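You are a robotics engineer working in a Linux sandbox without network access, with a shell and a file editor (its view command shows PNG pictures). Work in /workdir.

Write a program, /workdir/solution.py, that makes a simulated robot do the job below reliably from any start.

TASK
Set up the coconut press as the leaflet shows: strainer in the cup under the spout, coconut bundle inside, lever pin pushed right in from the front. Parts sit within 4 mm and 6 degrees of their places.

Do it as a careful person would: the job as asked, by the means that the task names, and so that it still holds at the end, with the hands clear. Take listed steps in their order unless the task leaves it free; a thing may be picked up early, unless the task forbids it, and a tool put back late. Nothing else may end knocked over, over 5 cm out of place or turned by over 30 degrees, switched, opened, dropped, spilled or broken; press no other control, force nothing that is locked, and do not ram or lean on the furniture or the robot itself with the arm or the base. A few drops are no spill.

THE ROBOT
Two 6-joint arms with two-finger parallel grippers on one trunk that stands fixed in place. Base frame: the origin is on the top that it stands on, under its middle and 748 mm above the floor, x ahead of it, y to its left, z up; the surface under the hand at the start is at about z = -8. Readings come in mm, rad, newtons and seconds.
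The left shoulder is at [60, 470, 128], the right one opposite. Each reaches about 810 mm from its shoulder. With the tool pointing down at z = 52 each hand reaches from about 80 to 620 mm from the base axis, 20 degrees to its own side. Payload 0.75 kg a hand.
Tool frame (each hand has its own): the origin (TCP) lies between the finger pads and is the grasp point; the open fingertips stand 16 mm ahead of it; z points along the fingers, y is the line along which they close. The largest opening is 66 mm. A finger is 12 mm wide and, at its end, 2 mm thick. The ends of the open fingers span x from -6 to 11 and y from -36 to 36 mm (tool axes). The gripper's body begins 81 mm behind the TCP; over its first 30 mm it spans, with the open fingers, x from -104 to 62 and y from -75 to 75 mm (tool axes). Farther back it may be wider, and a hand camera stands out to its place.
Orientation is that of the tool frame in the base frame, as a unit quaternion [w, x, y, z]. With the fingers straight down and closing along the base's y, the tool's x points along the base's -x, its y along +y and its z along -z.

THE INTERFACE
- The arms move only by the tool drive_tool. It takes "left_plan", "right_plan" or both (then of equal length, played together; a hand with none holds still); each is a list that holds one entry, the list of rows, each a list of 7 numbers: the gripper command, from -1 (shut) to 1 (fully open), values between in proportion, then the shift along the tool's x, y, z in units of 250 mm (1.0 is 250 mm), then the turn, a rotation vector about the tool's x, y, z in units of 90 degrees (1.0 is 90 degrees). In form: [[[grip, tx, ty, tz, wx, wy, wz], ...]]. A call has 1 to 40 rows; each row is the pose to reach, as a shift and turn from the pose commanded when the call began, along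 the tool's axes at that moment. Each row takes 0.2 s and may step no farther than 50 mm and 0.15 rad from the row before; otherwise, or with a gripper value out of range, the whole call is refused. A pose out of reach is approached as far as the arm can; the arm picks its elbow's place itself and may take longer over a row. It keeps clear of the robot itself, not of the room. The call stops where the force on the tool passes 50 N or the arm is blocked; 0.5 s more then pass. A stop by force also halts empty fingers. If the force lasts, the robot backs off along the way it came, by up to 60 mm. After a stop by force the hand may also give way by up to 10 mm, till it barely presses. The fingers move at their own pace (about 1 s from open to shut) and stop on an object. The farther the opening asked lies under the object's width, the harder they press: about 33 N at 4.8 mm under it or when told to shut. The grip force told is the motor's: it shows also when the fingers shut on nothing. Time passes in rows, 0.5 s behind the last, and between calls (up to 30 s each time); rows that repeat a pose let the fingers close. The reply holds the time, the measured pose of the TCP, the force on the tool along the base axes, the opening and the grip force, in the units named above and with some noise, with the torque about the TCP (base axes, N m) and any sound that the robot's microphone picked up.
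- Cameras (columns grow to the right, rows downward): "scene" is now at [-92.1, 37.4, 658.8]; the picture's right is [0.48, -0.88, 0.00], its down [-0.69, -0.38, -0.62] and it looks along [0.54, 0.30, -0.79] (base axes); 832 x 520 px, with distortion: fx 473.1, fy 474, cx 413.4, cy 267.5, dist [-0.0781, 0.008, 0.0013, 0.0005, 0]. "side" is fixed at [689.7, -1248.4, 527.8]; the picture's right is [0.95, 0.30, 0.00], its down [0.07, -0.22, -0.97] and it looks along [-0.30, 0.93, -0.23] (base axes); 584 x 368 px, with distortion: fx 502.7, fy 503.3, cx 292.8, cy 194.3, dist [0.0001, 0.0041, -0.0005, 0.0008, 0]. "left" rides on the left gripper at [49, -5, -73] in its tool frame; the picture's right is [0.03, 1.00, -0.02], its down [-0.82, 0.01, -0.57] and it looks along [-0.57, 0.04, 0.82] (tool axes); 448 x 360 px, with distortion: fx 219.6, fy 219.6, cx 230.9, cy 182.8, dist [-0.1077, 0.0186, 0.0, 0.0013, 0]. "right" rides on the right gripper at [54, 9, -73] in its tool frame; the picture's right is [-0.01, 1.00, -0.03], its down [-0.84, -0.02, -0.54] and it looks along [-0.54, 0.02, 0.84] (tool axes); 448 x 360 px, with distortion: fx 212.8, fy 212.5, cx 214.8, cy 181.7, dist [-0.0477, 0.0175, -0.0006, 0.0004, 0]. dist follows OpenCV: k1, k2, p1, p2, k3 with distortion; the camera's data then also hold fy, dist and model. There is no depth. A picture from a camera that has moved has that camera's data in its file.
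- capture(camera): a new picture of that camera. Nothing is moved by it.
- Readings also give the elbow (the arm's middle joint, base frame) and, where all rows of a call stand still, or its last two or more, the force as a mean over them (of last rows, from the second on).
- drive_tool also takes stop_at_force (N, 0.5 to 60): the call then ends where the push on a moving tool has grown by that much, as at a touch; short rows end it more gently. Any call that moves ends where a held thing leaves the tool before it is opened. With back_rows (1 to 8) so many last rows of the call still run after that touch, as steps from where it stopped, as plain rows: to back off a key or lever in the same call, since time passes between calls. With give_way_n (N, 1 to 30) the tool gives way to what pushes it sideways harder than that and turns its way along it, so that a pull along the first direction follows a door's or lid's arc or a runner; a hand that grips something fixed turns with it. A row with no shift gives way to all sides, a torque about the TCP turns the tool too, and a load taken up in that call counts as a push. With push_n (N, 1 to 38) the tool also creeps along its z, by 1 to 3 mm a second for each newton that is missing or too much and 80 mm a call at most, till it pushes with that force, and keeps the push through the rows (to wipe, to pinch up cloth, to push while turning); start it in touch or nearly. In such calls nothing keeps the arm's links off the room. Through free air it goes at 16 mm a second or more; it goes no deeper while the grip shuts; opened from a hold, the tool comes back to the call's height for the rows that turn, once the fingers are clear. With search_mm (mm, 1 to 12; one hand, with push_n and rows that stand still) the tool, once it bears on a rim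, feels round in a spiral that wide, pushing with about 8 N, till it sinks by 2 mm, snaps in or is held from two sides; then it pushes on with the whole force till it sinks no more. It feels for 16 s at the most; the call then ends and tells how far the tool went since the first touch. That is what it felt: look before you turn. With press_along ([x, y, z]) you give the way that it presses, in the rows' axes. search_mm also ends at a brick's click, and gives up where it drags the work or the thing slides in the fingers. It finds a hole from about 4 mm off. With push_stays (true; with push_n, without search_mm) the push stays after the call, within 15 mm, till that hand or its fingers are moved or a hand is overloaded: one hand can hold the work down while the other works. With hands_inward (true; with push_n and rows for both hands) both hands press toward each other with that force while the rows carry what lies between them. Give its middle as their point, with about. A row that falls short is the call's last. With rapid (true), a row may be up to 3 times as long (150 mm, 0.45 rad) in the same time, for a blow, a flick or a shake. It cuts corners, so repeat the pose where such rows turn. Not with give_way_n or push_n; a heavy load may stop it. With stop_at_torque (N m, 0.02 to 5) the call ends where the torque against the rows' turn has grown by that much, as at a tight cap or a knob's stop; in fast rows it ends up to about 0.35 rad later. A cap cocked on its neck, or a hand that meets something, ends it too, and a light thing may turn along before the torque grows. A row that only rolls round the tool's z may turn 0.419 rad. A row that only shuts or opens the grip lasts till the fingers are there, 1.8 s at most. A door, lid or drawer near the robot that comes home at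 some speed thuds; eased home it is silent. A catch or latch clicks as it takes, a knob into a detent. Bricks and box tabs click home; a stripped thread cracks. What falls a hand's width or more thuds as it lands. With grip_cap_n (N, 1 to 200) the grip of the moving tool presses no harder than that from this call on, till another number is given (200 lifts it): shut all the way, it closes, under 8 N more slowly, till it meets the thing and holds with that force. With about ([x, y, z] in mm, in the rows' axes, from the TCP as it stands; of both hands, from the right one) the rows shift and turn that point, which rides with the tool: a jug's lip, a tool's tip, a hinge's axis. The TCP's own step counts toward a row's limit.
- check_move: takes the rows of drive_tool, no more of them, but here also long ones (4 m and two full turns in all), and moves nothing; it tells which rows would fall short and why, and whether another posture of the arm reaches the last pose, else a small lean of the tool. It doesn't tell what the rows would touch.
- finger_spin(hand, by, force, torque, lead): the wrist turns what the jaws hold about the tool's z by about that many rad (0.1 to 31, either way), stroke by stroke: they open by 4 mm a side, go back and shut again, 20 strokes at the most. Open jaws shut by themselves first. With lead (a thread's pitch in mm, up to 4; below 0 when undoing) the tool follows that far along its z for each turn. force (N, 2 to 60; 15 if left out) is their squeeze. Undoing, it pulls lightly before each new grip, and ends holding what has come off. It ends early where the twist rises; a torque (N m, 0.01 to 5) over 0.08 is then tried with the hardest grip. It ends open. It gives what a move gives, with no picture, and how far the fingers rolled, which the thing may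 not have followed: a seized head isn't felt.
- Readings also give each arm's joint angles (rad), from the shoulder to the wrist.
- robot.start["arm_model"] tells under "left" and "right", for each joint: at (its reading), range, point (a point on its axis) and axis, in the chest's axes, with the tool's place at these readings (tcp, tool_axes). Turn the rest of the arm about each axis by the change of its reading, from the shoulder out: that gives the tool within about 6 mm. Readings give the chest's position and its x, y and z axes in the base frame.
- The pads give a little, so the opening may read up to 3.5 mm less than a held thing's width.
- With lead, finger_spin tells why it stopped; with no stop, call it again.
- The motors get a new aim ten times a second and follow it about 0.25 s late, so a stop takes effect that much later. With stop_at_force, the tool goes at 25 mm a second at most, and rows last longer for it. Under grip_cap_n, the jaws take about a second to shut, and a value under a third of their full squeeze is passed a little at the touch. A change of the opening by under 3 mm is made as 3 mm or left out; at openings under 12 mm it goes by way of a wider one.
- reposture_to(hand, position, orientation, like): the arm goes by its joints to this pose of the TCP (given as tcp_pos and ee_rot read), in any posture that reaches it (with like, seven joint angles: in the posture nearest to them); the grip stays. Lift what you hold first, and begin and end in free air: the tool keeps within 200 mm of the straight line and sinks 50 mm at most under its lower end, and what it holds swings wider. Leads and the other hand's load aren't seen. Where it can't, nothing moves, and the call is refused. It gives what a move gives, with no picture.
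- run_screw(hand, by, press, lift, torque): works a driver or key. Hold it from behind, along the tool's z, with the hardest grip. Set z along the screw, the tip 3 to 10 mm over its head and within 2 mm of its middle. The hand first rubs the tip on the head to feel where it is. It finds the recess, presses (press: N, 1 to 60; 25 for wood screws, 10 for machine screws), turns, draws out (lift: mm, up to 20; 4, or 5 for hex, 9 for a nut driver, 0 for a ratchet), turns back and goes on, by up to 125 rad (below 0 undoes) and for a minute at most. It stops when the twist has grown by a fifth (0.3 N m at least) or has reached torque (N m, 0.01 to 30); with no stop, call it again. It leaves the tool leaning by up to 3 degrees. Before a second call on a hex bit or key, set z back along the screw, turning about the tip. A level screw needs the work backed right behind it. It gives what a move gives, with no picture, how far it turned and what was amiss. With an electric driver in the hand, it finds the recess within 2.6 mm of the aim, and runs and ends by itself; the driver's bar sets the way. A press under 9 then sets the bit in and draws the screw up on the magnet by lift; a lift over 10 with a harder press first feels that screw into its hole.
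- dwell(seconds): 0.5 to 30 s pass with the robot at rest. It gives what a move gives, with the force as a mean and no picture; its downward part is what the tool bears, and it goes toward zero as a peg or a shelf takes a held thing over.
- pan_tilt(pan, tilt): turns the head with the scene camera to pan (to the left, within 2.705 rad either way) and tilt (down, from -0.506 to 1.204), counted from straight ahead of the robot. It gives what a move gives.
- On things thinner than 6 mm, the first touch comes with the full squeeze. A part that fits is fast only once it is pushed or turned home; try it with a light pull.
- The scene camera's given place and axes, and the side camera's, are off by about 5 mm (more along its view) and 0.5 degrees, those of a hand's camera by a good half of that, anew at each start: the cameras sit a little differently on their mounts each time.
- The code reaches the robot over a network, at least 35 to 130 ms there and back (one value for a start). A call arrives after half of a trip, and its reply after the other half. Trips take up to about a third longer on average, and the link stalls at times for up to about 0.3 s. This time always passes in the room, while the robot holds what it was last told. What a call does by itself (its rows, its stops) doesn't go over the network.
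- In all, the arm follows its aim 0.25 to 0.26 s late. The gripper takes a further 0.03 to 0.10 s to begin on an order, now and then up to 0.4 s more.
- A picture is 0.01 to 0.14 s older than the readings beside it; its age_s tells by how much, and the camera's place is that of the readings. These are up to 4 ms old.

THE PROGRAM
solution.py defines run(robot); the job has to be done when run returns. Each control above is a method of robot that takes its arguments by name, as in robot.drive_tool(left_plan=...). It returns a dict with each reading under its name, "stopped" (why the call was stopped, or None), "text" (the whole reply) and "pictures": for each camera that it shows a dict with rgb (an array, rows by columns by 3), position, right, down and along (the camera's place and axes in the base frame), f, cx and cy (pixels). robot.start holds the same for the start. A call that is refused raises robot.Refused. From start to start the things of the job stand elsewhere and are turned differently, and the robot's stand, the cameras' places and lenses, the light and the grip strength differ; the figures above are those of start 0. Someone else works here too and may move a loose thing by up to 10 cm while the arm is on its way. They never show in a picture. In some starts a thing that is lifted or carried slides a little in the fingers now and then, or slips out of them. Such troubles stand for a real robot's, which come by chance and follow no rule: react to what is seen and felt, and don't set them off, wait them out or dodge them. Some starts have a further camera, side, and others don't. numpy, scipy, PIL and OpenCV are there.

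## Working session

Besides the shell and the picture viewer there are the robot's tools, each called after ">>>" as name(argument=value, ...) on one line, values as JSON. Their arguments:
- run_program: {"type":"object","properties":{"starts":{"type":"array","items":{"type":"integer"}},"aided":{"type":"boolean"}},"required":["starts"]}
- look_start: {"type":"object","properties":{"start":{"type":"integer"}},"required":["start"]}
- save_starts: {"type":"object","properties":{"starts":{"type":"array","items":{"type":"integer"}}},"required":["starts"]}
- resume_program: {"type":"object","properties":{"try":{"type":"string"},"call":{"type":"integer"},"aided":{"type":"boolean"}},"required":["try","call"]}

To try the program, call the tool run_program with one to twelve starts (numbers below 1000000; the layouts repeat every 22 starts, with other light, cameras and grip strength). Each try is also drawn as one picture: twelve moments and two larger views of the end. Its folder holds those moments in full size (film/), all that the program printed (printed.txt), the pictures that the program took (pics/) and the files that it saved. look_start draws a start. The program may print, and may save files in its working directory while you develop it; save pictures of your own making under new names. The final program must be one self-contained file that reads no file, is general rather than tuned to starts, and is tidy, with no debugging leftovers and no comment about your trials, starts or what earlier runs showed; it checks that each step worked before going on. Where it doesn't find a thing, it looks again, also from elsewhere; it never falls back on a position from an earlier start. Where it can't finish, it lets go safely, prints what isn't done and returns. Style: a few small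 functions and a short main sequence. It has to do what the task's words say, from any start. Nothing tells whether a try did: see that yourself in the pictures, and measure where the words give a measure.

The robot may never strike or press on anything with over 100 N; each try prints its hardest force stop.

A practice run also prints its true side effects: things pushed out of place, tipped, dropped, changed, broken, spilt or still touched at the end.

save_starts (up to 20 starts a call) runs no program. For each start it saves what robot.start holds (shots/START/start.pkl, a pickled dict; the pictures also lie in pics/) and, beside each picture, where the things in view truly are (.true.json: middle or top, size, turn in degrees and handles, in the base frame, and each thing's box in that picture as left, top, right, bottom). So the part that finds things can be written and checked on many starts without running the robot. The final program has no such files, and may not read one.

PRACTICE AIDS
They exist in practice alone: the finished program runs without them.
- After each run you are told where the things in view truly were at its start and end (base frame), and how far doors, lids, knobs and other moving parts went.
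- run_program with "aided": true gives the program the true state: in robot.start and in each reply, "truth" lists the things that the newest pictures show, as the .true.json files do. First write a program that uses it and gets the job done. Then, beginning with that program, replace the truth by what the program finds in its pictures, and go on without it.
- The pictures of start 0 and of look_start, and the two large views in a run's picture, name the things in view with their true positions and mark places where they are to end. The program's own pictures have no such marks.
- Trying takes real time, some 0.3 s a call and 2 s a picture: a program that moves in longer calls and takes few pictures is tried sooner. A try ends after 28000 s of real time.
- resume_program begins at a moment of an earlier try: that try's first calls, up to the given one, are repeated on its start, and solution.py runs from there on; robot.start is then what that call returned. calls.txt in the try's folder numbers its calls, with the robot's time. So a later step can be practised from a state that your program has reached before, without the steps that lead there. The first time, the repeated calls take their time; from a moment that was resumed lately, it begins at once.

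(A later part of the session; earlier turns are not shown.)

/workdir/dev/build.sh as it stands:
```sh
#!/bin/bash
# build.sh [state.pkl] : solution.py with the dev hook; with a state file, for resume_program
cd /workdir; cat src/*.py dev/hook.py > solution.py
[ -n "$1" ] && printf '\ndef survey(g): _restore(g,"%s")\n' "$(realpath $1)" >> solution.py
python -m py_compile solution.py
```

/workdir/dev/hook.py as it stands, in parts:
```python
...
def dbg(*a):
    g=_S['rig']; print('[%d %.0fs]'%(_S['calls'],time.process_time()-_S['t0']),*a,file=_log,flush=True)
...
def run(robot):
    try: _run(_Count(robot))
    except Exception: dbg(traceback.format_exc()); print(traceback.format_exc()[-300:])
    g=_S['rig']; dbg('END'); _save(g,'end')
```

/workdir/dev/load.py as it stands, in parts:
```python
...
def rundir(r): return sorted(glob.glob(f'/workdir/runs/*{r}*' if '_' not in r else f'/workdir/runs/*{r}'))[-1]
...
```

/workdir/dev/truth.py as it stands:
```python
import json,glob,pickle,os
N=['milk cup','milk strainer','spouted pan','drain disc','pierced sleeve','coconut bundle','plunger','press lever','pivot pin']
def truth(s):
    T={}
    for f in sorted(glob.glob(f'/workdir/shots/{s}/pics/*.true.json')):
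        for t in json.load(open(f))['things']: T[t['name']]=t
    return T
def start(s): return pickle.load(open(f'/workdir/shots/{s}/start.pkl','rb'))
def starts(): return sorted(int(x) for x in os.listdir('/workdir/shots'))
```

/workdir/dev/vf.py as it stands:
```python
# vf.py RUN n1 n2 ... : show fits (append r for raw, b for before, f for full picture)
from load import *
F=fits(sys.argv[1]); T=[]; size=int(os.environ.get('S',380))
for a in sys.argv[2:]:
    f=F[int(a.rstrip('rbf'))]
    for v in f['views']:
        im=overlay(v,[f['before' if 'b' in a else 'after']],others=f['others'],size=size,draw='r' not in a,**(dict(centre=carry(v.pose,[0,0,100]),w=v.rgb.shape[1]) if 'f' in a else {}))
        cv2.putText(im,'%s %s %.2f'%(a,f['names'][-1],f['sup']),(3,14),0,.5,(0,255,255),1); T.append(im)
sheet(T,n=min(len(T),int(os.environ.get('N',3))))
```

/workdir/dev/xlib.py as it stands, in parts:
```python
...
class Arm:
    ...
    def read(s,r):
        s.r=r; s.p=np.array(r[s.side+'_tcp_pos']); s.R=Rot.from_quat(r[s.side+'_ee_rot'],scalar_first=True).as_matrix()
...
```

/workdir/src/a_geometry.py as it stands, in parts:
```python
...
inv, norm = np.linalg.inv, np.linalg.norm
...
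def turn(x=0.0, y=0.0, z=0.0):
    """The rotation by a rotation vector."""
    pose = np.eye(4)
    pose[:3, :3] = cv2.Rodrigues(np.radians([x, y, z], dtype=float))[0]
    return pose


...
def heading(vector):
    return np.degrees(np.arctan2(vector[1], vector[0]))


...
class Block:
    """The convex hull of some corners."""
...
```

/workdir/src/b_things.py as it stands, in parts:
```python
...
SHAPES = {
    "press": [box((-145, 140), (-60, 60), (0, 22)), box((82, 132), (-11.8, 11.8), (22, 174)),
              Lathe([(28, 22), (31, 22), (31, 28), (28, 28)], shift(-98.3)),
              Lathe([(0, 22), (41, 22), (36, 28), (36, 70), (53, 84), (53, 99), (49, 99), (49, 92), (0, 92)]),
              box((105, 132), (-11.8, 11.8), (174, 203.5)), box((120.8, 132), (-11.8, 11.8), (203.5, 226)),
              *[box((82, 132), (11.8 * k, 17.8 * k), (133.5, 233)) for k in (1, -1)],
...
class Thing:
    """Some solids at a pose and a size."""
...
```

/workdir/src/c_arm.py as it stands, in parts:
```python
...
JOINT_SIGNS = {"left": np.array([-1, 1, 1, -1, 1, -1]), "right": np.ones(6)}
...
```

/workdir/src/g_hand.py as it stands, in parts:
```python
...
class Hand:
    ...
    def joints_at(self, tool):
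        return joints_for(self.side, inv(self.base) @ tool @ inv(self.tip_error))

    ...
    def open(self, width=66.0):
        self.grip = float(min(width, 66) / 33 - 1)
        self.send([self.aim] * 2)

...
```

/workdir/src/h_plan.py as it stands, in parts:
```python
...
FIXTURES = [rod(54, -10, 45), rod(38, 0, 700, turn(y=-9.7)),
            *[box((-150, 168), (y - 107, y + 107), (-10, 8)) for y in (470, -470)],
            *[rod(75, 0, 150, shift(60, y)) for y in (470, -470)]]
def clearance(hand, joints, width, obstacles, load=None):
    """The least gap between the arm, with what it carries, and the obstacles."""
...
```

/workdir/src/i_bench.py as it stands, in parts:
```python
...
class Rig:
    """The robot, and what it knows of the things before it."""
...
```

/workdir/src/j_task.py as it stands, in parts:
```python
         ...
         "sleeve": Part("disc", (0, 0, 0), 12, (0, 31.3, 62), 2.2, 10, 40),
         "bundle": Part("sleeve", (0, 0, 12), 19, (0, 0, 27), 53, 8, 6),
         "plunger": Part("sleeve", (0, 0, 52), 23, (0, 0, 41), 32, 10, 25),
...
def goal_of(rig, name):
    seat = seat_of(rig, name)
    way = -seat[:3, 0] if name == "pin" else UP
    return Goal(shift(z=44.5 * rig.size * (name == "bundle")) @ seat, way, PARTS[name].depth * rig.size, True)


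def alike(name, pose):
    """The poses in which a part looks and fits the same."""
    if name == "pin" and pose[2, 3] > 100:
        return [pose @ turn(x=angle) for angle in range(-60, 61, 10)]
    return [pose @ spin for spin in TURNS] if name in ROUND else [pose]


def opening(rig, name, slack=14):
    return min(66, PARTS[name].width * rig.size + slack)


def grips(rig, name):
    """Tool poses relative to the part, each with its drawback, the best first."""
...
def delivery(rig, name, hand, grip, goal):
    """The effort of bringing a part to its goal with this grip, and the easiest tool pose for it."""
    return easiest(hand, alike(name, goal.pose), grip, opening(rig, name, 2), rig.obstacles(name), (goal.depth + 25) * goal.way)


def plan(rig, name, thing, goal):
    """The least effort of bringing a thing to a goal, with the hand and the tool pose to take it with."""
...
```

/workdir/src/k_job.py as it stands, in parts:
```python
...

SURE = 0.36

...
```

View /workdir/runs/015_start0/film.png

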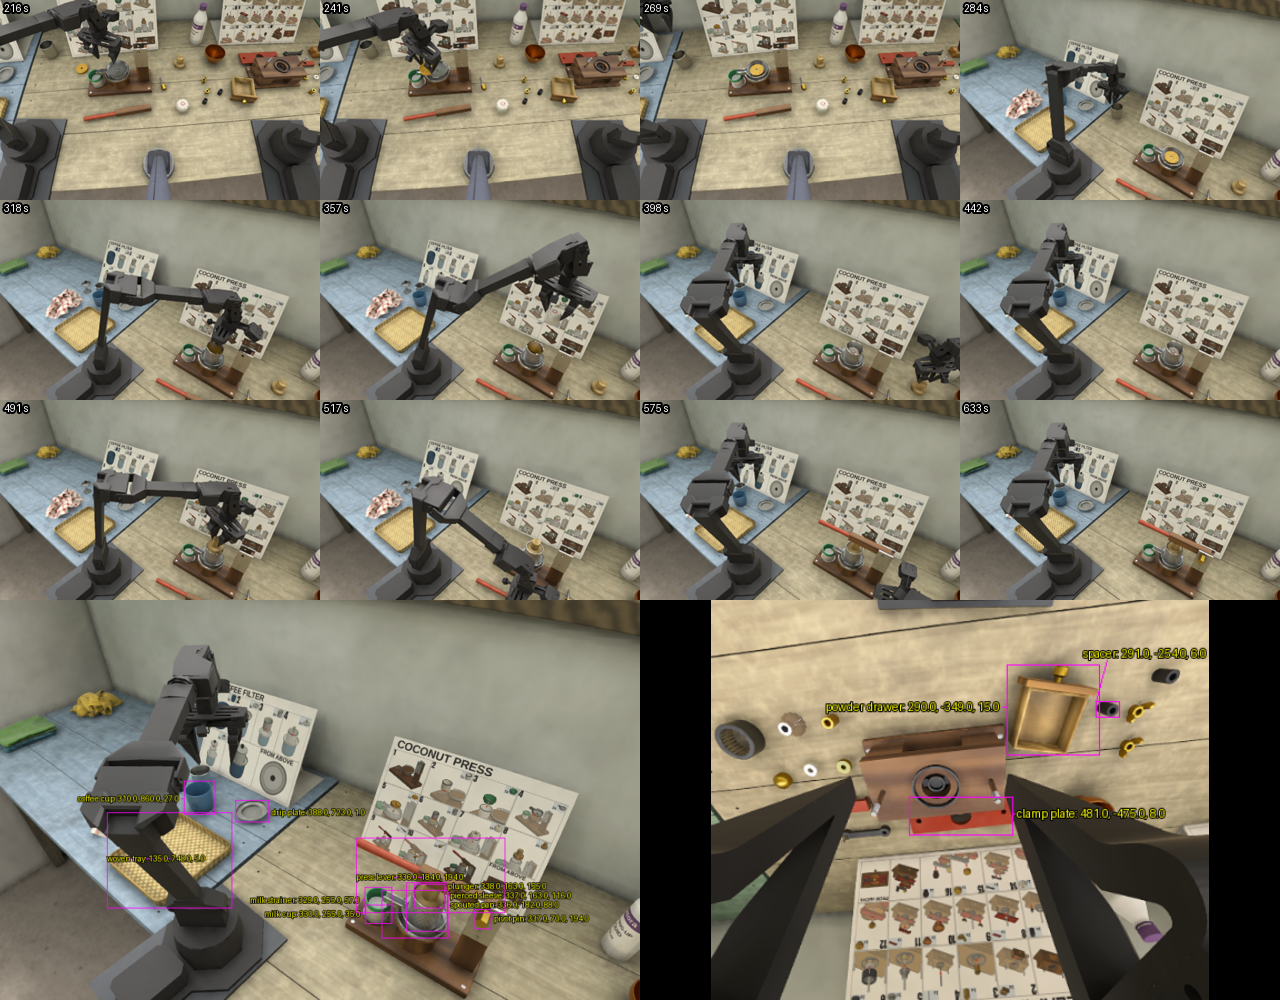

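```bash
cd /workdir/dev && N=4 S=330 python vf.py 015 1 3 3r 9 22 31 33 33fr 39 40fr 42 42fr; ls ../runs/015_start0/film
```

```text
00_216s.png
01_241s.png
02_269s.png
03_284s.png
04_318s.png
05_357s.png
06_398s.png
07_442s.png
08_491s.png
09_517s.png
10_575s.png
11_633s.png
```

View /tmp/a.png

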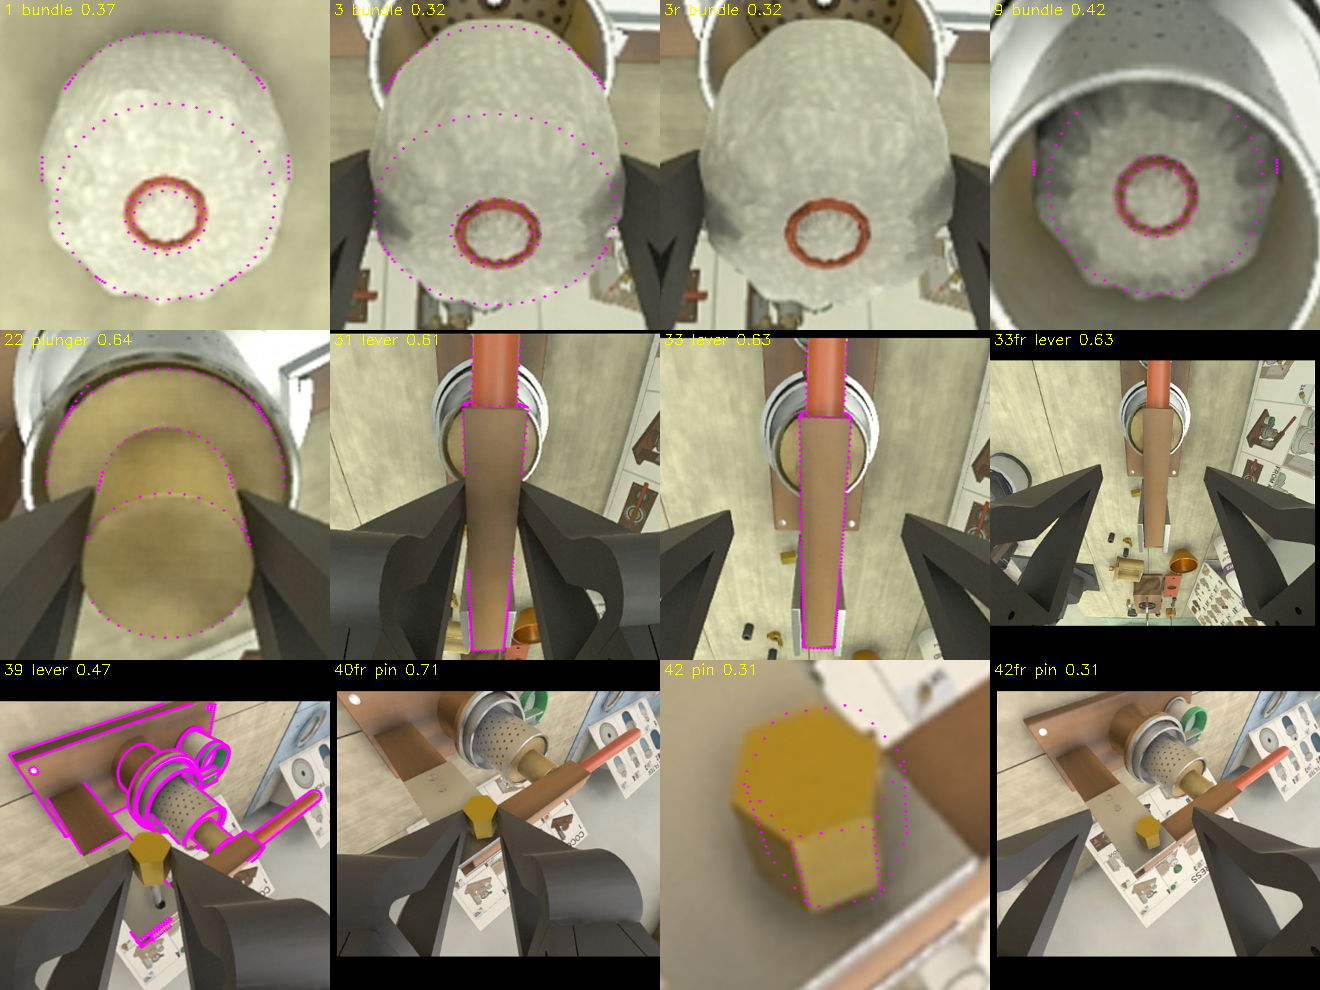

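```bash
cd /workdir
python - <<'E'
p='src/j_task.py'; s=open(p).read()
s=s.replace('''    if name == "pin" and pose[2, 3] > 100:
        return [pose @ turn(x=angle) for angle in range(-60, 61, 10)]
''','''    if name == "pin":
        return [pose @ turn(x=angle) for angle in range(0, 360, 60)]
''').replace('53, 8, 6)','53, 8, 4)')
open(p,'w').write(s)
p='src/k_job.py'; s=open(p).read()
s=s.replace('SURE = 0.36','SURE = 0.3')
open(p,'w').write(s)
p='dev/hook.py'; s=open(p).read()
s=s.replace("dbg(traceback.format_exc()); print(traceback.format_exc()[-300:])","dbg('CRASH',' | '.join(l.strip() for l in traceback.format_exc().split('\\n') if l.strip() and not set(l.strip())<=set('~^') and 'old(' not in l and 'File' not in l)[-400:])")
open(p,'w').write(s)
E
cat > dev/sm.py <<'E'
# sm.py RUN [-v] : short summary of dev.txt of all starts of a run
import sys,glob,re
for d in sorted(glob.glob(f'/workdir/runs/{sys.argv[1]}*'),key=lambda d:int(d.split('start')[-1])):
    try: L=open(d+'/dev.txt').read().split('\n')
    except FileNotFoundError: continue
    o=[]
    for l in L:
        m=re.match(r'\[(\d+) (\d+)s\] *(.*)',l)
        if not m: continue
        c,t,x=m.groups(); w=x.split()
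        if w[0]=='TAKE': o.append('%s/%s@%s'%(w[1][:4],w[2][0],c))
        elif w[0] in('SETBACK','TEXT','CRASH','NOTE'): o.append('<<%s %s>>'%(c,x.replace('SETBACK ','')))
        elif w[0]=='find' and w[2]=='none': o.append('no-'+w[1])
        elif w[0]=='size': o.append('s'+w[1])
        elif len(w)>1 and w[1]=='off':
            v=[float(k) for k in re.findall(r'-?\d+\.\d*',x)]
            if max(map(abs,v[:3]))>2.2 or max(map(abs,v[3:6]))>3: o.append('off'+str(v).replace(' ',''))
        elif w[0]=='END': o.append('END@%s %ss'%(c,t))
    print(d.split('/')[-1],*o)
E
dev/build.sh
```

```text
(no output)
```

>>> run_program(starts=[1,2,3,4,6,7])

```text
start 1: the program ran to its end; ended at 526 s after 364 calls; force stops 0; side effects: none; picture: runs/016_start1/film.png
truly, at the start (base frame, mm): milk cup middle [118.0, 324.0, 17.0], turned 44.0 degrees; milk strainer middle [215.0, 410.0, 6.0], turned -67.0 degrees; spouted pan middle [327.0, 410.0, 5.0], turned -100.0 degrees; drain disc middle [463.0, 511.0, 0.0], turned -84.0 degrees; pierced sleeve middle [368.0, 304.0, 30.0], turned 173.0 degrees; coconut bundle middle [328.0, -55.0, 13.0], turned -74.0 degrees; plunger middle [411.0, 99.0, 21.0], turned -83.0 degrees; press lever middle [210.0, 107.0, 8.0], turned -85.0 degrees; pivot pin middle [336.0, -136.0, 3.0], turned -99.0 degrees; powder drawer middle [277.0, -393.0, 16.0], turned -79.0 degrees; washing-up liquid middle [435.0, -269.0, 95.0], turned 175.0 degrees; copper hopper middle [450.0, -375.0, 24.0], turned -48.0 degrees; clamp plate middle [468.0, -504.0, 9.0], turned -86.0 degrees; plate rest middle [468.0, -504.0, 0.0], turned -86.0 degrees; wing nut middle [339.0, -261.0, 4.0], turned -135.0 degrees; spacer middle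 [186.0, -263.0, 7.0], turned -106.0 degrees
truly, at the end (base frame, mm): milk cup middle [292.0, 231.0, 39.0], turned 19.0 degrees; milk strainer middle [293.0, 230.0, 62.0], turned -78.0 degrees; spouted pan middle [297.0, 155.0, 94.0], turned -86.0 degrees; drain disc middle [298.0, 136.0, 93.0], turned -140.0 degrees; pierced sleeve middle [298.0, 137.0, 123.0], turned 134.0 degrees; coconut bundle middle [298.0, 140.0, 118.0], turned 156.0 degrees; plunger middle [298.0, 136.0, 164.0], turned -82.0 degrees; press lever middle [210.0, 107.0, 8.0], turned -85.0 degrees; pivot pin middle [336.0, -136.0, 3.0], turned -99.0 degrees; picture leaflet middle [568.0, 171.0, 123.0], turned -86.0 degrees; powder drawer middle [277.0, -393.0, 16.0], turned -79.0 degrees; clamp plate middle [468.0, -504.0, 9.0], turned -86.0 degrees; copper hopper middle [450.0, -375.0, 24.0], turned -48.0 degrees; plate rest middle [468.0, -504.0, 0.0], turned -86.0 degrees; washing-up liquid middle [435.0, -269.0, 95.0], turned 175.0 degrees; spacer middle [186.0, -263.0, 7.0], turned -106.0 degrees

start 2: the program ran to its end; ended at 201 s after 122 calls; force stops 0; side effects: press pan is still touched; picture: runs/016_start2/film.png
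truly, at the start (base frame, mm): milk cup middle [323.0, 382.0, 18.0], turned -126.0 degrees; milk strainer middle [272.0, 479.0, 7.0], turned -103.0 degrees; spouted pan middle [84.0, 235.0, 6.0], turned 89.0 degrees; drain disc middle [447.0, 583.0, 1.0], turned -52.0 degrees; pierced sleeve middle [431.0, 369.0, 31.0], turned 98.0 degrees; coconut bundle middle [122.0, -4.0, 14.0], turned -111.0 degrees; plunger middle [467.0, 164.0, 22.0], turned 113.0 degrees; press lever middle [197.0, 200.0, 9.0], turned -99.0 degrees; pivot pin middle [450.0, 39.0, 4.0], turned -74.0 degrees; clamp plate middle [395.0, -509.0, 11.0], turned -77.0 degrees; plate rest middle [395.0, -509.0, 1.0], turned -77.0 degrees; washing-up liquid middle [567.0, 471.0, 96.0], turned -38.0 degrees; picture leaflet middle [572.0, -523.0, 123.0], turned -93.0 degrees; powder drawer middle [177.0, -320.0, 19.0], turned -90.0 degrees; wing nut middle [299.0, -243.0, 6.0], turned -151.0 degrees; copper hopper middle [446.0, -254.0, 26.0], turned -150.0 degrees
truly, at the end (base frame, mm): milk cup middle [337.0, 268.0, 39.0], turned 154.0 degrees; milk strainer middle [338.0, 269.0, 63.0], turned -47.0 degrees; spouted pan middle [86.0, 234.0, 51.0], turned 88.0 degrees; drain disc middle [447.0, 583.0, 1.0], turned -52.0 degrees; pierced sleeve middle [431.0, 369.0, 31.0], turned 98.0 degrees; coconut bundle middle [122.0, -4.0, 14.0], turned -111.0 degrees; plunger middle [467.0, 164.0, 22.0], turned 113.0 degrees; press lever middle [197.0, 200.0, 9.0], turned -99.0 degrees; pivot pin middle [450.0, 39.0, 4.0], turned -74.0 degrees; clamp plate middle [395.0, -509.0, 11.0], turned -77.0 degrees; plate rest middle [395.0, -509.0, 1.0], turned -77.0 degrees; powder drawer middle [177.0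, -320.0, 19.0], turned -90.0 degrees; picture leaflet middle [572.0, -523.0, 123.0], turned -93.0 degrees; wing nut middle [299.0, -243.0, 6.0], turned -151.0 degrees; spacer middle [176.0, -167.0, 9.0], turned -86.0 degrees; copper hopper middle [446.0, -254.0, 26.0], turned -150.0 degrees

start 3: the program ran to its end; ended at 112 s after 49 calls; force stops 0; side effects: none; picture: runs/016_start3/film.png
truly, at the start (base frame, mm): milk cup middle [122.0, 306.0, 24.0], turned -101.0 degrees; milk strainer middle [263.0, 414.0, 11.0], turned -76.0 degrees; spouted pan middle [360.0, 432.0, 10.0], turned -91.0 degrees; drain disc middle [367.0, 559.0, 5.0], turned -30.0 degrees; pierced sleeve middle [496.0, 414.0, 38.0], turned -147.0 degrees; coconut bundle middle [306.0, -78.0, 20.0], turned -101.0 degrees; plunger middle [83.0, 82.0, 28.0], turned -122.0 degrees; press lever middle [255.0, 187.0, 14.0], turned -97.0 degrees; pivot pin middle [373.0, -21.0, 9.0], turned -95.0 degrees; clamp plate middle [364.0, -486.0, 14.0], turned -115.0 degrees; plate rest middle [364.0, -486.0, 5.0], turned -115.0 degrees; powder drawer middle [252.0, -344.0, 22.0], turned -124.0 degrees; picture leaflet middle [546.0, -540.0, 137.0], turned -96.0 degrees; copper hopper middle [402.0, -266.0, 26.0], turned -91.0 degrees; wing nut middle [291.0, -246.0, 9.0], turned -145.0 degrees; spacer middle [169.0, -272.0, 13.0], turned -41.0 degrees
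truly, at the end (base frame, mm): milk cup middle [123.0, 310.0, 24.0], turned -96.0 degrees; milk strainer middle [263.0, 414.0, 11.0], turned -76.0 degrees; spouted pan middle [360.0, 432.0, 10.0], turned -91.0 degrees; drain disc middle [367.0, 559.0, 5.0], turned -30.0 degrees; pierced sleeve middle [496.0, 414.0, 38.0], turned -147.0 degrees; coconut bundle middle [306.0, -78.0, 20.0], turned -101.0 degrees; plunger middle [83.0, 82.0, 28.0], turned -122.0 degrees; press lever middle [255.0, 187.0, 14.0], turned -97.0 degrees; pivot pin middle [373.0, -21.0, 9.0], turned -95.0 degrees; clamp plate middle [364.0, -486.0, 14.0], turned -115.0 degrees; plate rest middle [364.0, -486.0, 5.0], turned -115.0 degrees; powder drawer middle [252.0, -344.0, 22.0], turned -124.0 degrees; picture leaflet middle [546.0, -540.0, 137.0], turned -96.0 degrees; spacer middle [169.0, -272.0, 13.0], turned -41.0 degrees; copper hopper middle [402.0, -266.0, 26.0], turned -91.0 degrees; wing nut middle [291.0, -246.0, 9.0], turned -145.0 degrees

start 4: the program ran to its end; ended at 241 s after 150 calls; force stops 0; side effects: none; picture: runs/016_start4/film.png
truly, at the start (base frame, mm): milk cup middle [168.0, 338.0, 22.0], turned -88.0 degrees; milk strainer middle [324.0, 493.0, 10.0], turned -126.0 degrees; spouted pan middle [334.0, 382.0, 9.0], turned -105.0 degrees; drain disc middle [451.0, 93.0, 4.0], turned 77.0 degrees; pierced sleeve middle [437.0, 217.0, 35.0], turned -128.0 degrees; coconut bundle middle [290.0, -64.0, 18.0], turned -78.0 degrees; plunger middle [470.0, 400.0, 25.0], turned 71.0 degrees; press lever middle [245.0, 149.0, 12.0], turned -95.0 degrees; pivot pin middle [368.0, -99.0, 7.0], turned -92.0 degrees; powder drawer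 middle [249.0, -379.0, 22.0], turned -77.0 degrees; clamp plate middle [423.0, -562.0, 14.0], turned -111.0 degrees; plate rest middle [423.0, -562.0, 4.0], turned -111.0 degrees; copper hopper middle [468.0, -325.0, 25.0], turned -110.0 degrees; spacer middle [171.0, -297.0, 13.0], turned -138.0 degrees; spacer middle [274.0, -239.0, 13.0], turned -133.0 degrees; picture leaflet middle [601.0, -552.0, 128.0], turned -91.0 degrees
truly, at the end (base frame, mm): milk cup middle [333.0, 230.0, 44.0], turned -119.0 degrees; milk strainer middle [334.0, 230.0, 67.0], turned -107.0 degrees; spouted pan middle [331.0, 154.0, 100.0], turned -91.0 degrees; drain disc middle [358.0, 132.0, 115.0], turned 9.0 degrees; pierced sleeve middle [437.0, 217.0, 35.0], turned -128.0 degrees; coconut bundle middle [290.0, -64.0, 18.0], turned -78.0 degrees; plunger middle [470.0, 400.0, 25.0], turned 71.0 degrees; press lever middle [245.0, 149.0, 12.0], turned -95.0 degrees; pivot pin middle [368.0, -99.0, 7.0], turned -92.0 degrees; powder drawer middle [249.0, -379.0, 22.0], turned -77.0 degrees; picture leaflet middle [603.0, 114.0, 128.0], turned -90.0 degrees; clamp plate middle [423.0, -562.0, 14.0], turned -111.0 degrees; plate rest middle [423.0, -562.0, 4.0], turned -111.0 degrees; spacer middle [171.0, -297.0, 13.0], turned -138.0 degrees; copper hopper middle [468.0, -325.0, 25.0], turned -110.0 degrees; spacer middle [274.0, -239.0, 13.0], turned -133.0 degrees

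start 6: the program ran to its end; ended at 432 s after 286 calls; force stops 0; side effects: press bag is still touched; picture: runs/016_start6/film.png
truly, at the start (base frame, mm): milk cup middle [165.0, 252.0, 22.0], turned -112.0 degrees; milk strainer middle [261.0, 474.0, 11.0], turned -78.0 degrees; spouted pan middle [396.0, 400.0, 10.0], turned -129.0 degrees; drain disc middle [230.0, 353.0, 6.0], turned 70.0 degrees; pierced sleeve middle [600.0, 476.0, 35.0], turned -6.0 degrees; coconut bundle middle [312.0, -119.0, 19.0], turned -125.0 degrees; plunger middle [456.0, 67.0, 26.0], turned -162.0 degrees; press lever middle [239.0, 144.0, 13.0], turned -93.0 degrees; pivot pin middle [409.0, -53.0, 9.0], turned -71.0 degrees; powder drawer middle [243.0, -362.0, 22.0], turned -46.0 degrees; clamp plate middle [443.0, -486.0, 16.0], turned -87.0 degrees; plate rest middle [443.0, -486.0, 6.0], turned -87.0 degrees; copper hopper middle [450.0, -302.0, 28.0], turned -76.0 degrees; wing nut middle [297.0, -255.0, 11.0], turned -96.0 degrees; picture leaflet middle [595.0, -569.0, 133.0], turned -95.0 degrees; spacer middle [195.0, -254.0, 15.0], turned -62.0 degrees
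truly, at the end (base frame, mm): milk cup middle [382.0, 224.0, 43.0], turned -147.0 degrees; milk strainer middle [382.0, 225.0, 65.0], turned -67.0 degrees; spouted pan middle [390.0, 121.0, 100.0], turned 143.0 degrees; drain disc middle [375.0, 132.0, 98.0], turned 41.0 degrees; pierced sleeve middle [374.0, 133.0, 127.0], turned -19.0 degrees; coconut bundle middle [220.0, -43.0, 66.0], turned -70.0 degrees; plunger middle [456.0, 67.0, 26.0], turned -162.0 degrees; press lever middle [239.0, 144.0, 13.0], turned -93.0 degrees; pivot pin middle [409.0, -53.0, 9.0], turned -71.0 degrees; spacer middle [278.0, -187.0, 15.0], turned -67.0 degrees; spacer middle [195.0, -254.0, 15.0], turned -62.0 degrees; wing nut middle [297.0, -255.0, 11.0], turned -96.0 degrees; wing nut middle [393.0, -197.0, 11.0], turned -112.0 degrees; powder drawer middle [243.0, -362.0, 22.0], turned -46.0 degrees; clamp plate middle [443.0, -486.0, 16.0], turned -87.0 degrees; plate rest middle [443.0, -486.0, 6.0], turned -87.0 degrees

start 7: the program ran to its end; ended at 360 s after 255 calls; force stops 0; side effects: press bag is still touched; picture: runs/016_start7/film.png
truly, at the start (base frame, mm): milk cup middle [252.0, 308.0, 14.0], turned -103.0 degrees; milk strainer middle [170.0, 367.0, 2.0], turned -140.0 degrees; spouted pan middle [376.0, 394.0, 1.0], turned -96.0 degrees; drain disc middle [382.0, 275.0, -4.0], turned -44.0 degrees; pierced sleeve middle [515.0, 457.0, 27.0], turned -30.0 degrees; coconut bundle middle [172.0, -86.0, 10.0], turned -98.0 degrees; plunger middle [346.0, -113.0, 17.0], turned 101.0 degrees; press lever middle [275.0, 115.0, 4.0], turned -93.0 degrees; pivot pin middle [455.0, -145.0, 0.0], turned -72.0 degrees; powder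 drawer middle [253.0, -409.0, 14.0], turned -112.0 degrees; copper hopper middle [432.0, -425.0, 20.0], turned -55.0 degrees; clamp plate middle [416.0, -566.0, 7.0], turned -96.0 degrees; plate rest middle [416.0, -566.0, -3.0], turned -96.0 degrees; wing nut middle [283.0, -304.0, 1.0], turned -136.0 degrees; wing nut middle [359.0, -281.0, 1.0], turned -89.0 degrees; picture leaflet middle [570.0, -614.0, 120.0], turned -96.0 degrees
truly, at the end (base frame, mm): milk cup middle [376.0, 186.0, 35.0], turned -154.0 degrees; milk strainer middle [376.0, 187.0, 58.0], turned -177.0 degrees; spouted pan middle [385.0, 92.0, 94.0], turned -179.0 degrees; drain disc middle [365.0, 93.0, 92.0], turned 67.0 degrees; pierced sleeve middle [363.0, 94.0, 122.0], turned -57.0 degrees; coconut bundle middle [171.0, -85.0, 55.0], turned -98.0 degrees; plunger middle [346.0, -113.0, 17.0], turned 101.0 degrees; press lever middle [275.0, 115.0, 4.0], turned -93.0 degrees; pivot pin middle [455.0, -145.0, 0.0], turned -72.0 degrees; spacer middle [160.0, -239.0, 6.0], turned -115.0 degrees; spacer middle [164.0, -285.0, 6.0], turned -115.0 degrees; wing nut middle [283.0, -304.0, 1.0], turned -136.0 degrees; wing nut middle [359.0, -281.0, 1.0], turned -89.0 degrees; powder drawer middle [253.0, -409.0, 14.0], turned -112.0 degrees; copper hopper middle [432.0, -425.0, 20.0], turned -55.0 degrees; clamp plate middle [416.0, -566.0, 7.0], turned -96.0 degrees
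```

```bash
cd /workdir; python dev/sm.py 016
```

```text
016_start1 s0.967 cup/l@35 <<47 the cup is not where it was>> cup/l@47 stra/l@91 pan/l@134 disc/l@167 off[0.1,1.0,-2.5,0.6,-0.3,-0.2] slee/l@201 bund/r@238 bund/l@277 plun/l@317 <<364 the lever can't be taken where it lies>> <<364 CRASH Traceback (most recent call last): | try: _run(_Count(robot)) | hand, tool, goal = next_move(rig, name) | raise Setback(f"the {name} can't be taken where it lies") | <run_path>.Setback: the lever can't be taken where it lies>> END@364 47s
016_start2 s0.967 cup/l@36 stra/l@73 pan/l@108 <<122 the pan can't be brought in as it is held>> <<122 CRASH Traceback (most recent call last): | try: _run(_Count(robot)) | put(rig, name, hand, goal) | raise Setback(f"the {name} can't be brought in as it is held") | <run_path>.Setback: the pan can't be brought in as it is held>> END@122 30s
016_start3 s1.048 cup/l@35 <<49 TEXT stopped in row 5 (left hand): the held thing left the tool; the commanded pose is now the measured one>> <<49 the left arm was stopped: stopped in row 5 (left hand): the held thing left the tool; the commanded pose is now the measured one>> <<49 CRASH nd.follow([hand.joints_at(shift(z=45) @ tool)], 10) | self.drive([*aims[:-1], aims[-1] + way * play(waypoints[-1])], pace) | self.send(poses[first:first + 24]) | raise Setback(f"the {self.side} arm was stopped: {reply['stopped'] or 'out of reach'}") | <run_path>.Setback: the left arm was stopped: stopped in row 5 (left hand): the held thing left the tool; the commanded pose is now the measured one>> END@49 26s
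016_start4 s0.993 cup/l@35 stra/l@73 pan/l@103 disc/l@136 <<150 TEXT heard: thud>> <<150 TEXT stopped in row 10 (left hand): the held thing left the tool; the commanded pose is now the measured one>> <<150 the left arm was stopped: stopped in row 10 (left hand): the held thing left the tool; the commanded pose is now the measured one>> <<150 CRASH ame)) | hand.follow(best, 22 if hand.load else 30) | self.drive([*aims[:-1], aims[-1] + way * play(waypoints[-1])], pace) | self.send(poses[first:first + 24]) | raise Setback(f"the {self.side} arm was stopped: {reply['stopped'] or 'out of reach'}") | <run_path>.Setback: the left arm was stopped: stopped in row 10 (left hand): the held thing left the tool; the commanded pose is now the measured one>> END@150 33s
016_start6 s0.927 cup/l@35 stra/l@73 pan/l@108 off[1.7,0.5,3.7,3.1,-2.8,1.2] disc/l@148 off[0.2,-0.2,-0.9,-0.8,-4.5,-0.2] slee/l@180 off[1.9,0.8,1.6,-1.8,-3.9,-0.3] bund/r@227 bund/l@264 <<286 the bundle can't be brought in as it is held>> <<286 CRASH Traceback (most recent call last): | try: _run(_Count(robot)) | put(rig, name, hand, goal) | raise Setback(f"the {name} can't be brought in as it is held") | <run_path>.Setback: the bundle can't be brought in as it is held>> END@286 37s
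016_start7 s0.960 cup/l@35 stra/l@81 pan/l@113 off[1.7,0.1,2.6,2.6,0.5,-0.3] disc/l@148 off[-0.4,-1.2,-2.2,-4.8,2.4,0.1] slee/l@184 <<195 the sleeve is not where it was>> slee/l@195 off[-0.7,-1.1,3.3,-0.7,-3.1,-0.1] bund/l@242 <<255 the bundle can't be brought in as it is held>> <<255 CRASH Traceback (most recent call last): | try: _run(_Count(robot)) | put(rig, name, hand, goal) | raise Setback(f"the {name} can't be brought in as it is held") | <run_path>.Setback: the bundle can't be brought in as it is held>> END@255 35s
```

```bash
cd /workdir/dev && grep -A16 "TAKE pan" ../runs/016_start6/dev.txt | cut -c1-170; grep "find pan" ../runs/016_start[67]/dev.txt; grep -A6 "TAKE pan" ../runs/016_start2/dev.txt | cut -c1-150; grep -A6 "TAKE bundle" ../runs/016_start7/dev.txt | cut -c1-150; N=4 S=330 python vf.py 016_start6 19f 20f 23f 27f
```

```text
[108 30s] TAKE pan left [371.  428.3  21.4] tilt 0 [ -8.   7. 124.   0.  49. -29.]
[111 30s]   fit#19 pan 0.57 [-1.1 -0.8  1.4  0.  -0.  -0. ]
[115 30s]   settle 2 [ 0.  -0.3  0.4]
[118 30s]   creep 0.2 1,-3,-8 8,-4,9 -1,-2,2 F [1. 0. 3.]
[119 30s]   shut 2.9 33.0
[121 30s]   fit#20 pan 0.54 [-0.1  0.4  0.2  0.3 -0.6  0.6]
[123 30s]   fit#21 pan 0.63 [-0.   0.1 -0.2 -0.1  0.5 -0. ]
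[123 30s]   fit#22 whole 0.62 [-0.1  0.1  0.6  0.  -0.   0. ]
[124 30s]   settle 1 [ 0.8 -0.6 -0.4]
[125 30s]   fit#23 pan 0.64 [ 1.   0.1 -0.3 -0.2  0.1 -1.3]
[125 30s]   fit#24 whole 0.60 [ 0.6 -0.3 -0.9 -0.  -0.  -0.1]
[131 30s]   settle 6 [0.1 0.2 0.6]
[139 30s]   creep 3.5 -0,4,8 10,-5,37 10,-5,40 7,-2,10 7,-2,40 7,-2,40 9,1,40 10,1,30 F [-2.  4. 15.]
[140 31s]   fit#25 pan 0.65 [ 0.3  0.1 -0.2  2.7 -5.1 -0.1]
[145 31s]   creep -1.2 4,1,-8 5,1,-12 -1,6,-18 -6,-3,12 F [-8.  7. -2.]
[148 31s]   fit#26 whole 0.58 [ 0.1 -0.3  0.6 -0.   0.   0.1]
[148 31s]   fit#27 pan 0.60 [ 1.8  0.2  4.4  3.1 -2.8  1.4]
../runs/016_start6/dev.txt:[35 18s] find pan [382.9 388.5  -3.5] -9
../runs/016_start7/dev.txt:[35 18s] find pan [372.8 381.7  -7.9] -12
[108 30s] TAKE pan left [112.3 219.1  19.2] tilt 0 [-78.  -4. 138.   0.  45.  59.]
[112 30s]   fit#19 pan 0.52 [ 0.5  0.7  1.  -0.   0.  -0.6]
[116 30s]   settle 2 [ 0.4 -0.5  0.3]
[119 30s]   creep -0.3 2,5,-4 -4,8,-2 -3,2,-3 F [ 0. -1.  4.]
[120 30s]   shut 1.8 31.8
[122 30s]   fit#20 pan 0.65 [ 0.3  0.5 -1.4 -0.  -0.7  0.3]
[122 30s] SETBACK the pan can't be brought in as it is held
[242 35s] TAKE bundle left [171.7 -82.2  30.9] tilt 0 [-79.  50.  48.  -0.  82.  86.]
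[246 35s]   fit#47 bundle 0.37 [ 0.1 -0.7 -2.4 -0.   0.   0. ]
[248 35s]   settle 0 [ 0.5 -0.1  0.3]
[252 35s]   creep -1.0 15,7,-4 -7,0,9 -7,-2,1 8,3,-10 F [ 0. -2.  2.]
[253 35s]   shut 46.5 4.4
[255 35s]   fit#48 bundle 0.27 [-0.8  0.6 -0.5  0.5 -2.3  0.4]
[255 35s] SETBACK the bundle can't be brought in as it is held
```

View /tmp/a.png

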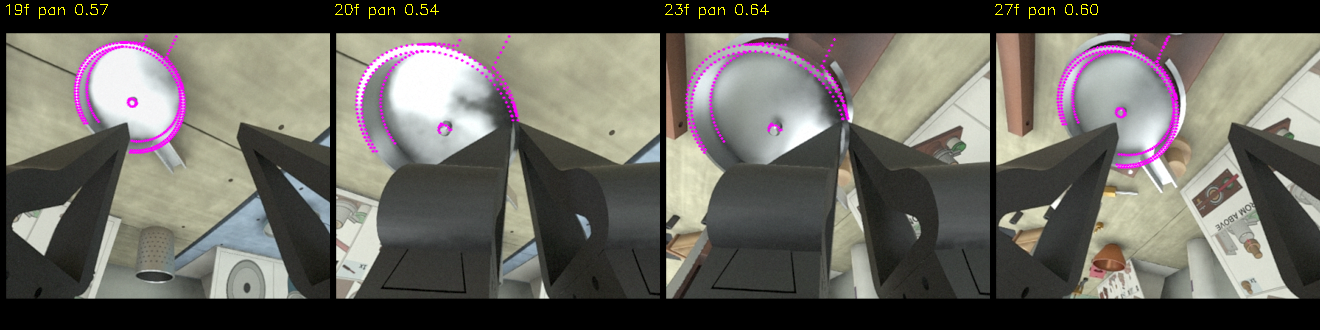

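```bash
cd /workdir
cat >> dev/load.py <<'E'
def rig_of(r,call=None):
    d=rundir(r); fs=sorted(glob.glob(d+'/state_*.pkl'),key=lambda f:int(f.split('_')[-1][:-4])); D=pickle.load(open(fs[-1] if call is None else fs[0] if call==0 else f'{d}/state_{call}.pkl','rb'))
    class R: start=pickle.load(open('/workdir/shots/0/start.pkl','rb'))
    g=Rig(R); c=g.calibration; c.values,c.mounts,c.points=D['cal']; g.table_tints=D['tints']; g.fitted=D['fitted']
    g.things={k:Thing(SHAPES[k] if h is None else [Block(h)],p,s) for k,(p,s,h) in D['things'].items()}
    for k,v in D['hands'].items(): g.hands[k].__dict__.update(v)
    return g
def set_joints(h,j):
    t=np.radians((j-h.offsets)*JOINT_SIGNS[h.side]); h.rig.reading[h.side+'_joint angles']=np.insert(t,2,0)
def why(g,h,tool,width,skip=()):
    j=h.joints_at(tool); return j.round(),{k:round(float(clearance(h,j,width,[t])),1) for k,t in [*g.things.items(),*enumerate(FIXTURES)] if k not in skip and clearance(h,j,width,[t])<8}
E
cd dev && cat > /tmp/p.py <<'E'
from load import *
g=rig_of('016_start1'); h=g.hands['left']; t=g.things['lever']; print(t.place,heading(t.pose[:,0]),g.things['press'].place)
for d,gr in list(grips(g,'lever'))[:2]:
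    print(why(g,h,t.pose@gr,opening(g,'lever'),['lever']),why(g,h,goal_of(g,'lever').pose@gr,24,['lever']))
g=rig_of('016_start2',108); h=g.hands['left']; c,h,tool=plan(g,'pan',g.things['pan'],goal_of(g,'pan')); gr=inv(g.things['pan'].pose)@tool; print(c,why(g,h,goal_of(g,'pan').pose@gr,5,['pan']))
E
python - < /tmp/p.py; N=3 S=420 python vf.py 016_start6 19r 27r 20r
```

```text
[203.11 175.39   6.13] -84.84208615651455 [297.31 139.6   -7.43]
(array([-68.,  24.,  99.,   0.,  57.,  17.]), {'press': -6.3, 'pan': -2.7, 'disc': -1.2, 'sleeve': -2.7, 'bundle': -4.6}) (array([-54.,  13.,  76.,   0.,  91.,  32.]), {})
(array([-66.,  18., 110.,  -6.,  41.,  23.]), {'press': -14.1, 'pan': -1.8, 'disc': -9.1, 'sleeve': -1.8, 'bundle': -14.7}) (array([-51.,   6.,  87.,  -7.,  78.,  36.]), {'plunger': 7.6})
4.872814085651331 (array([-47.,   4., 108.,  -0.,  67., -89.]), {'press': 2.2})
```

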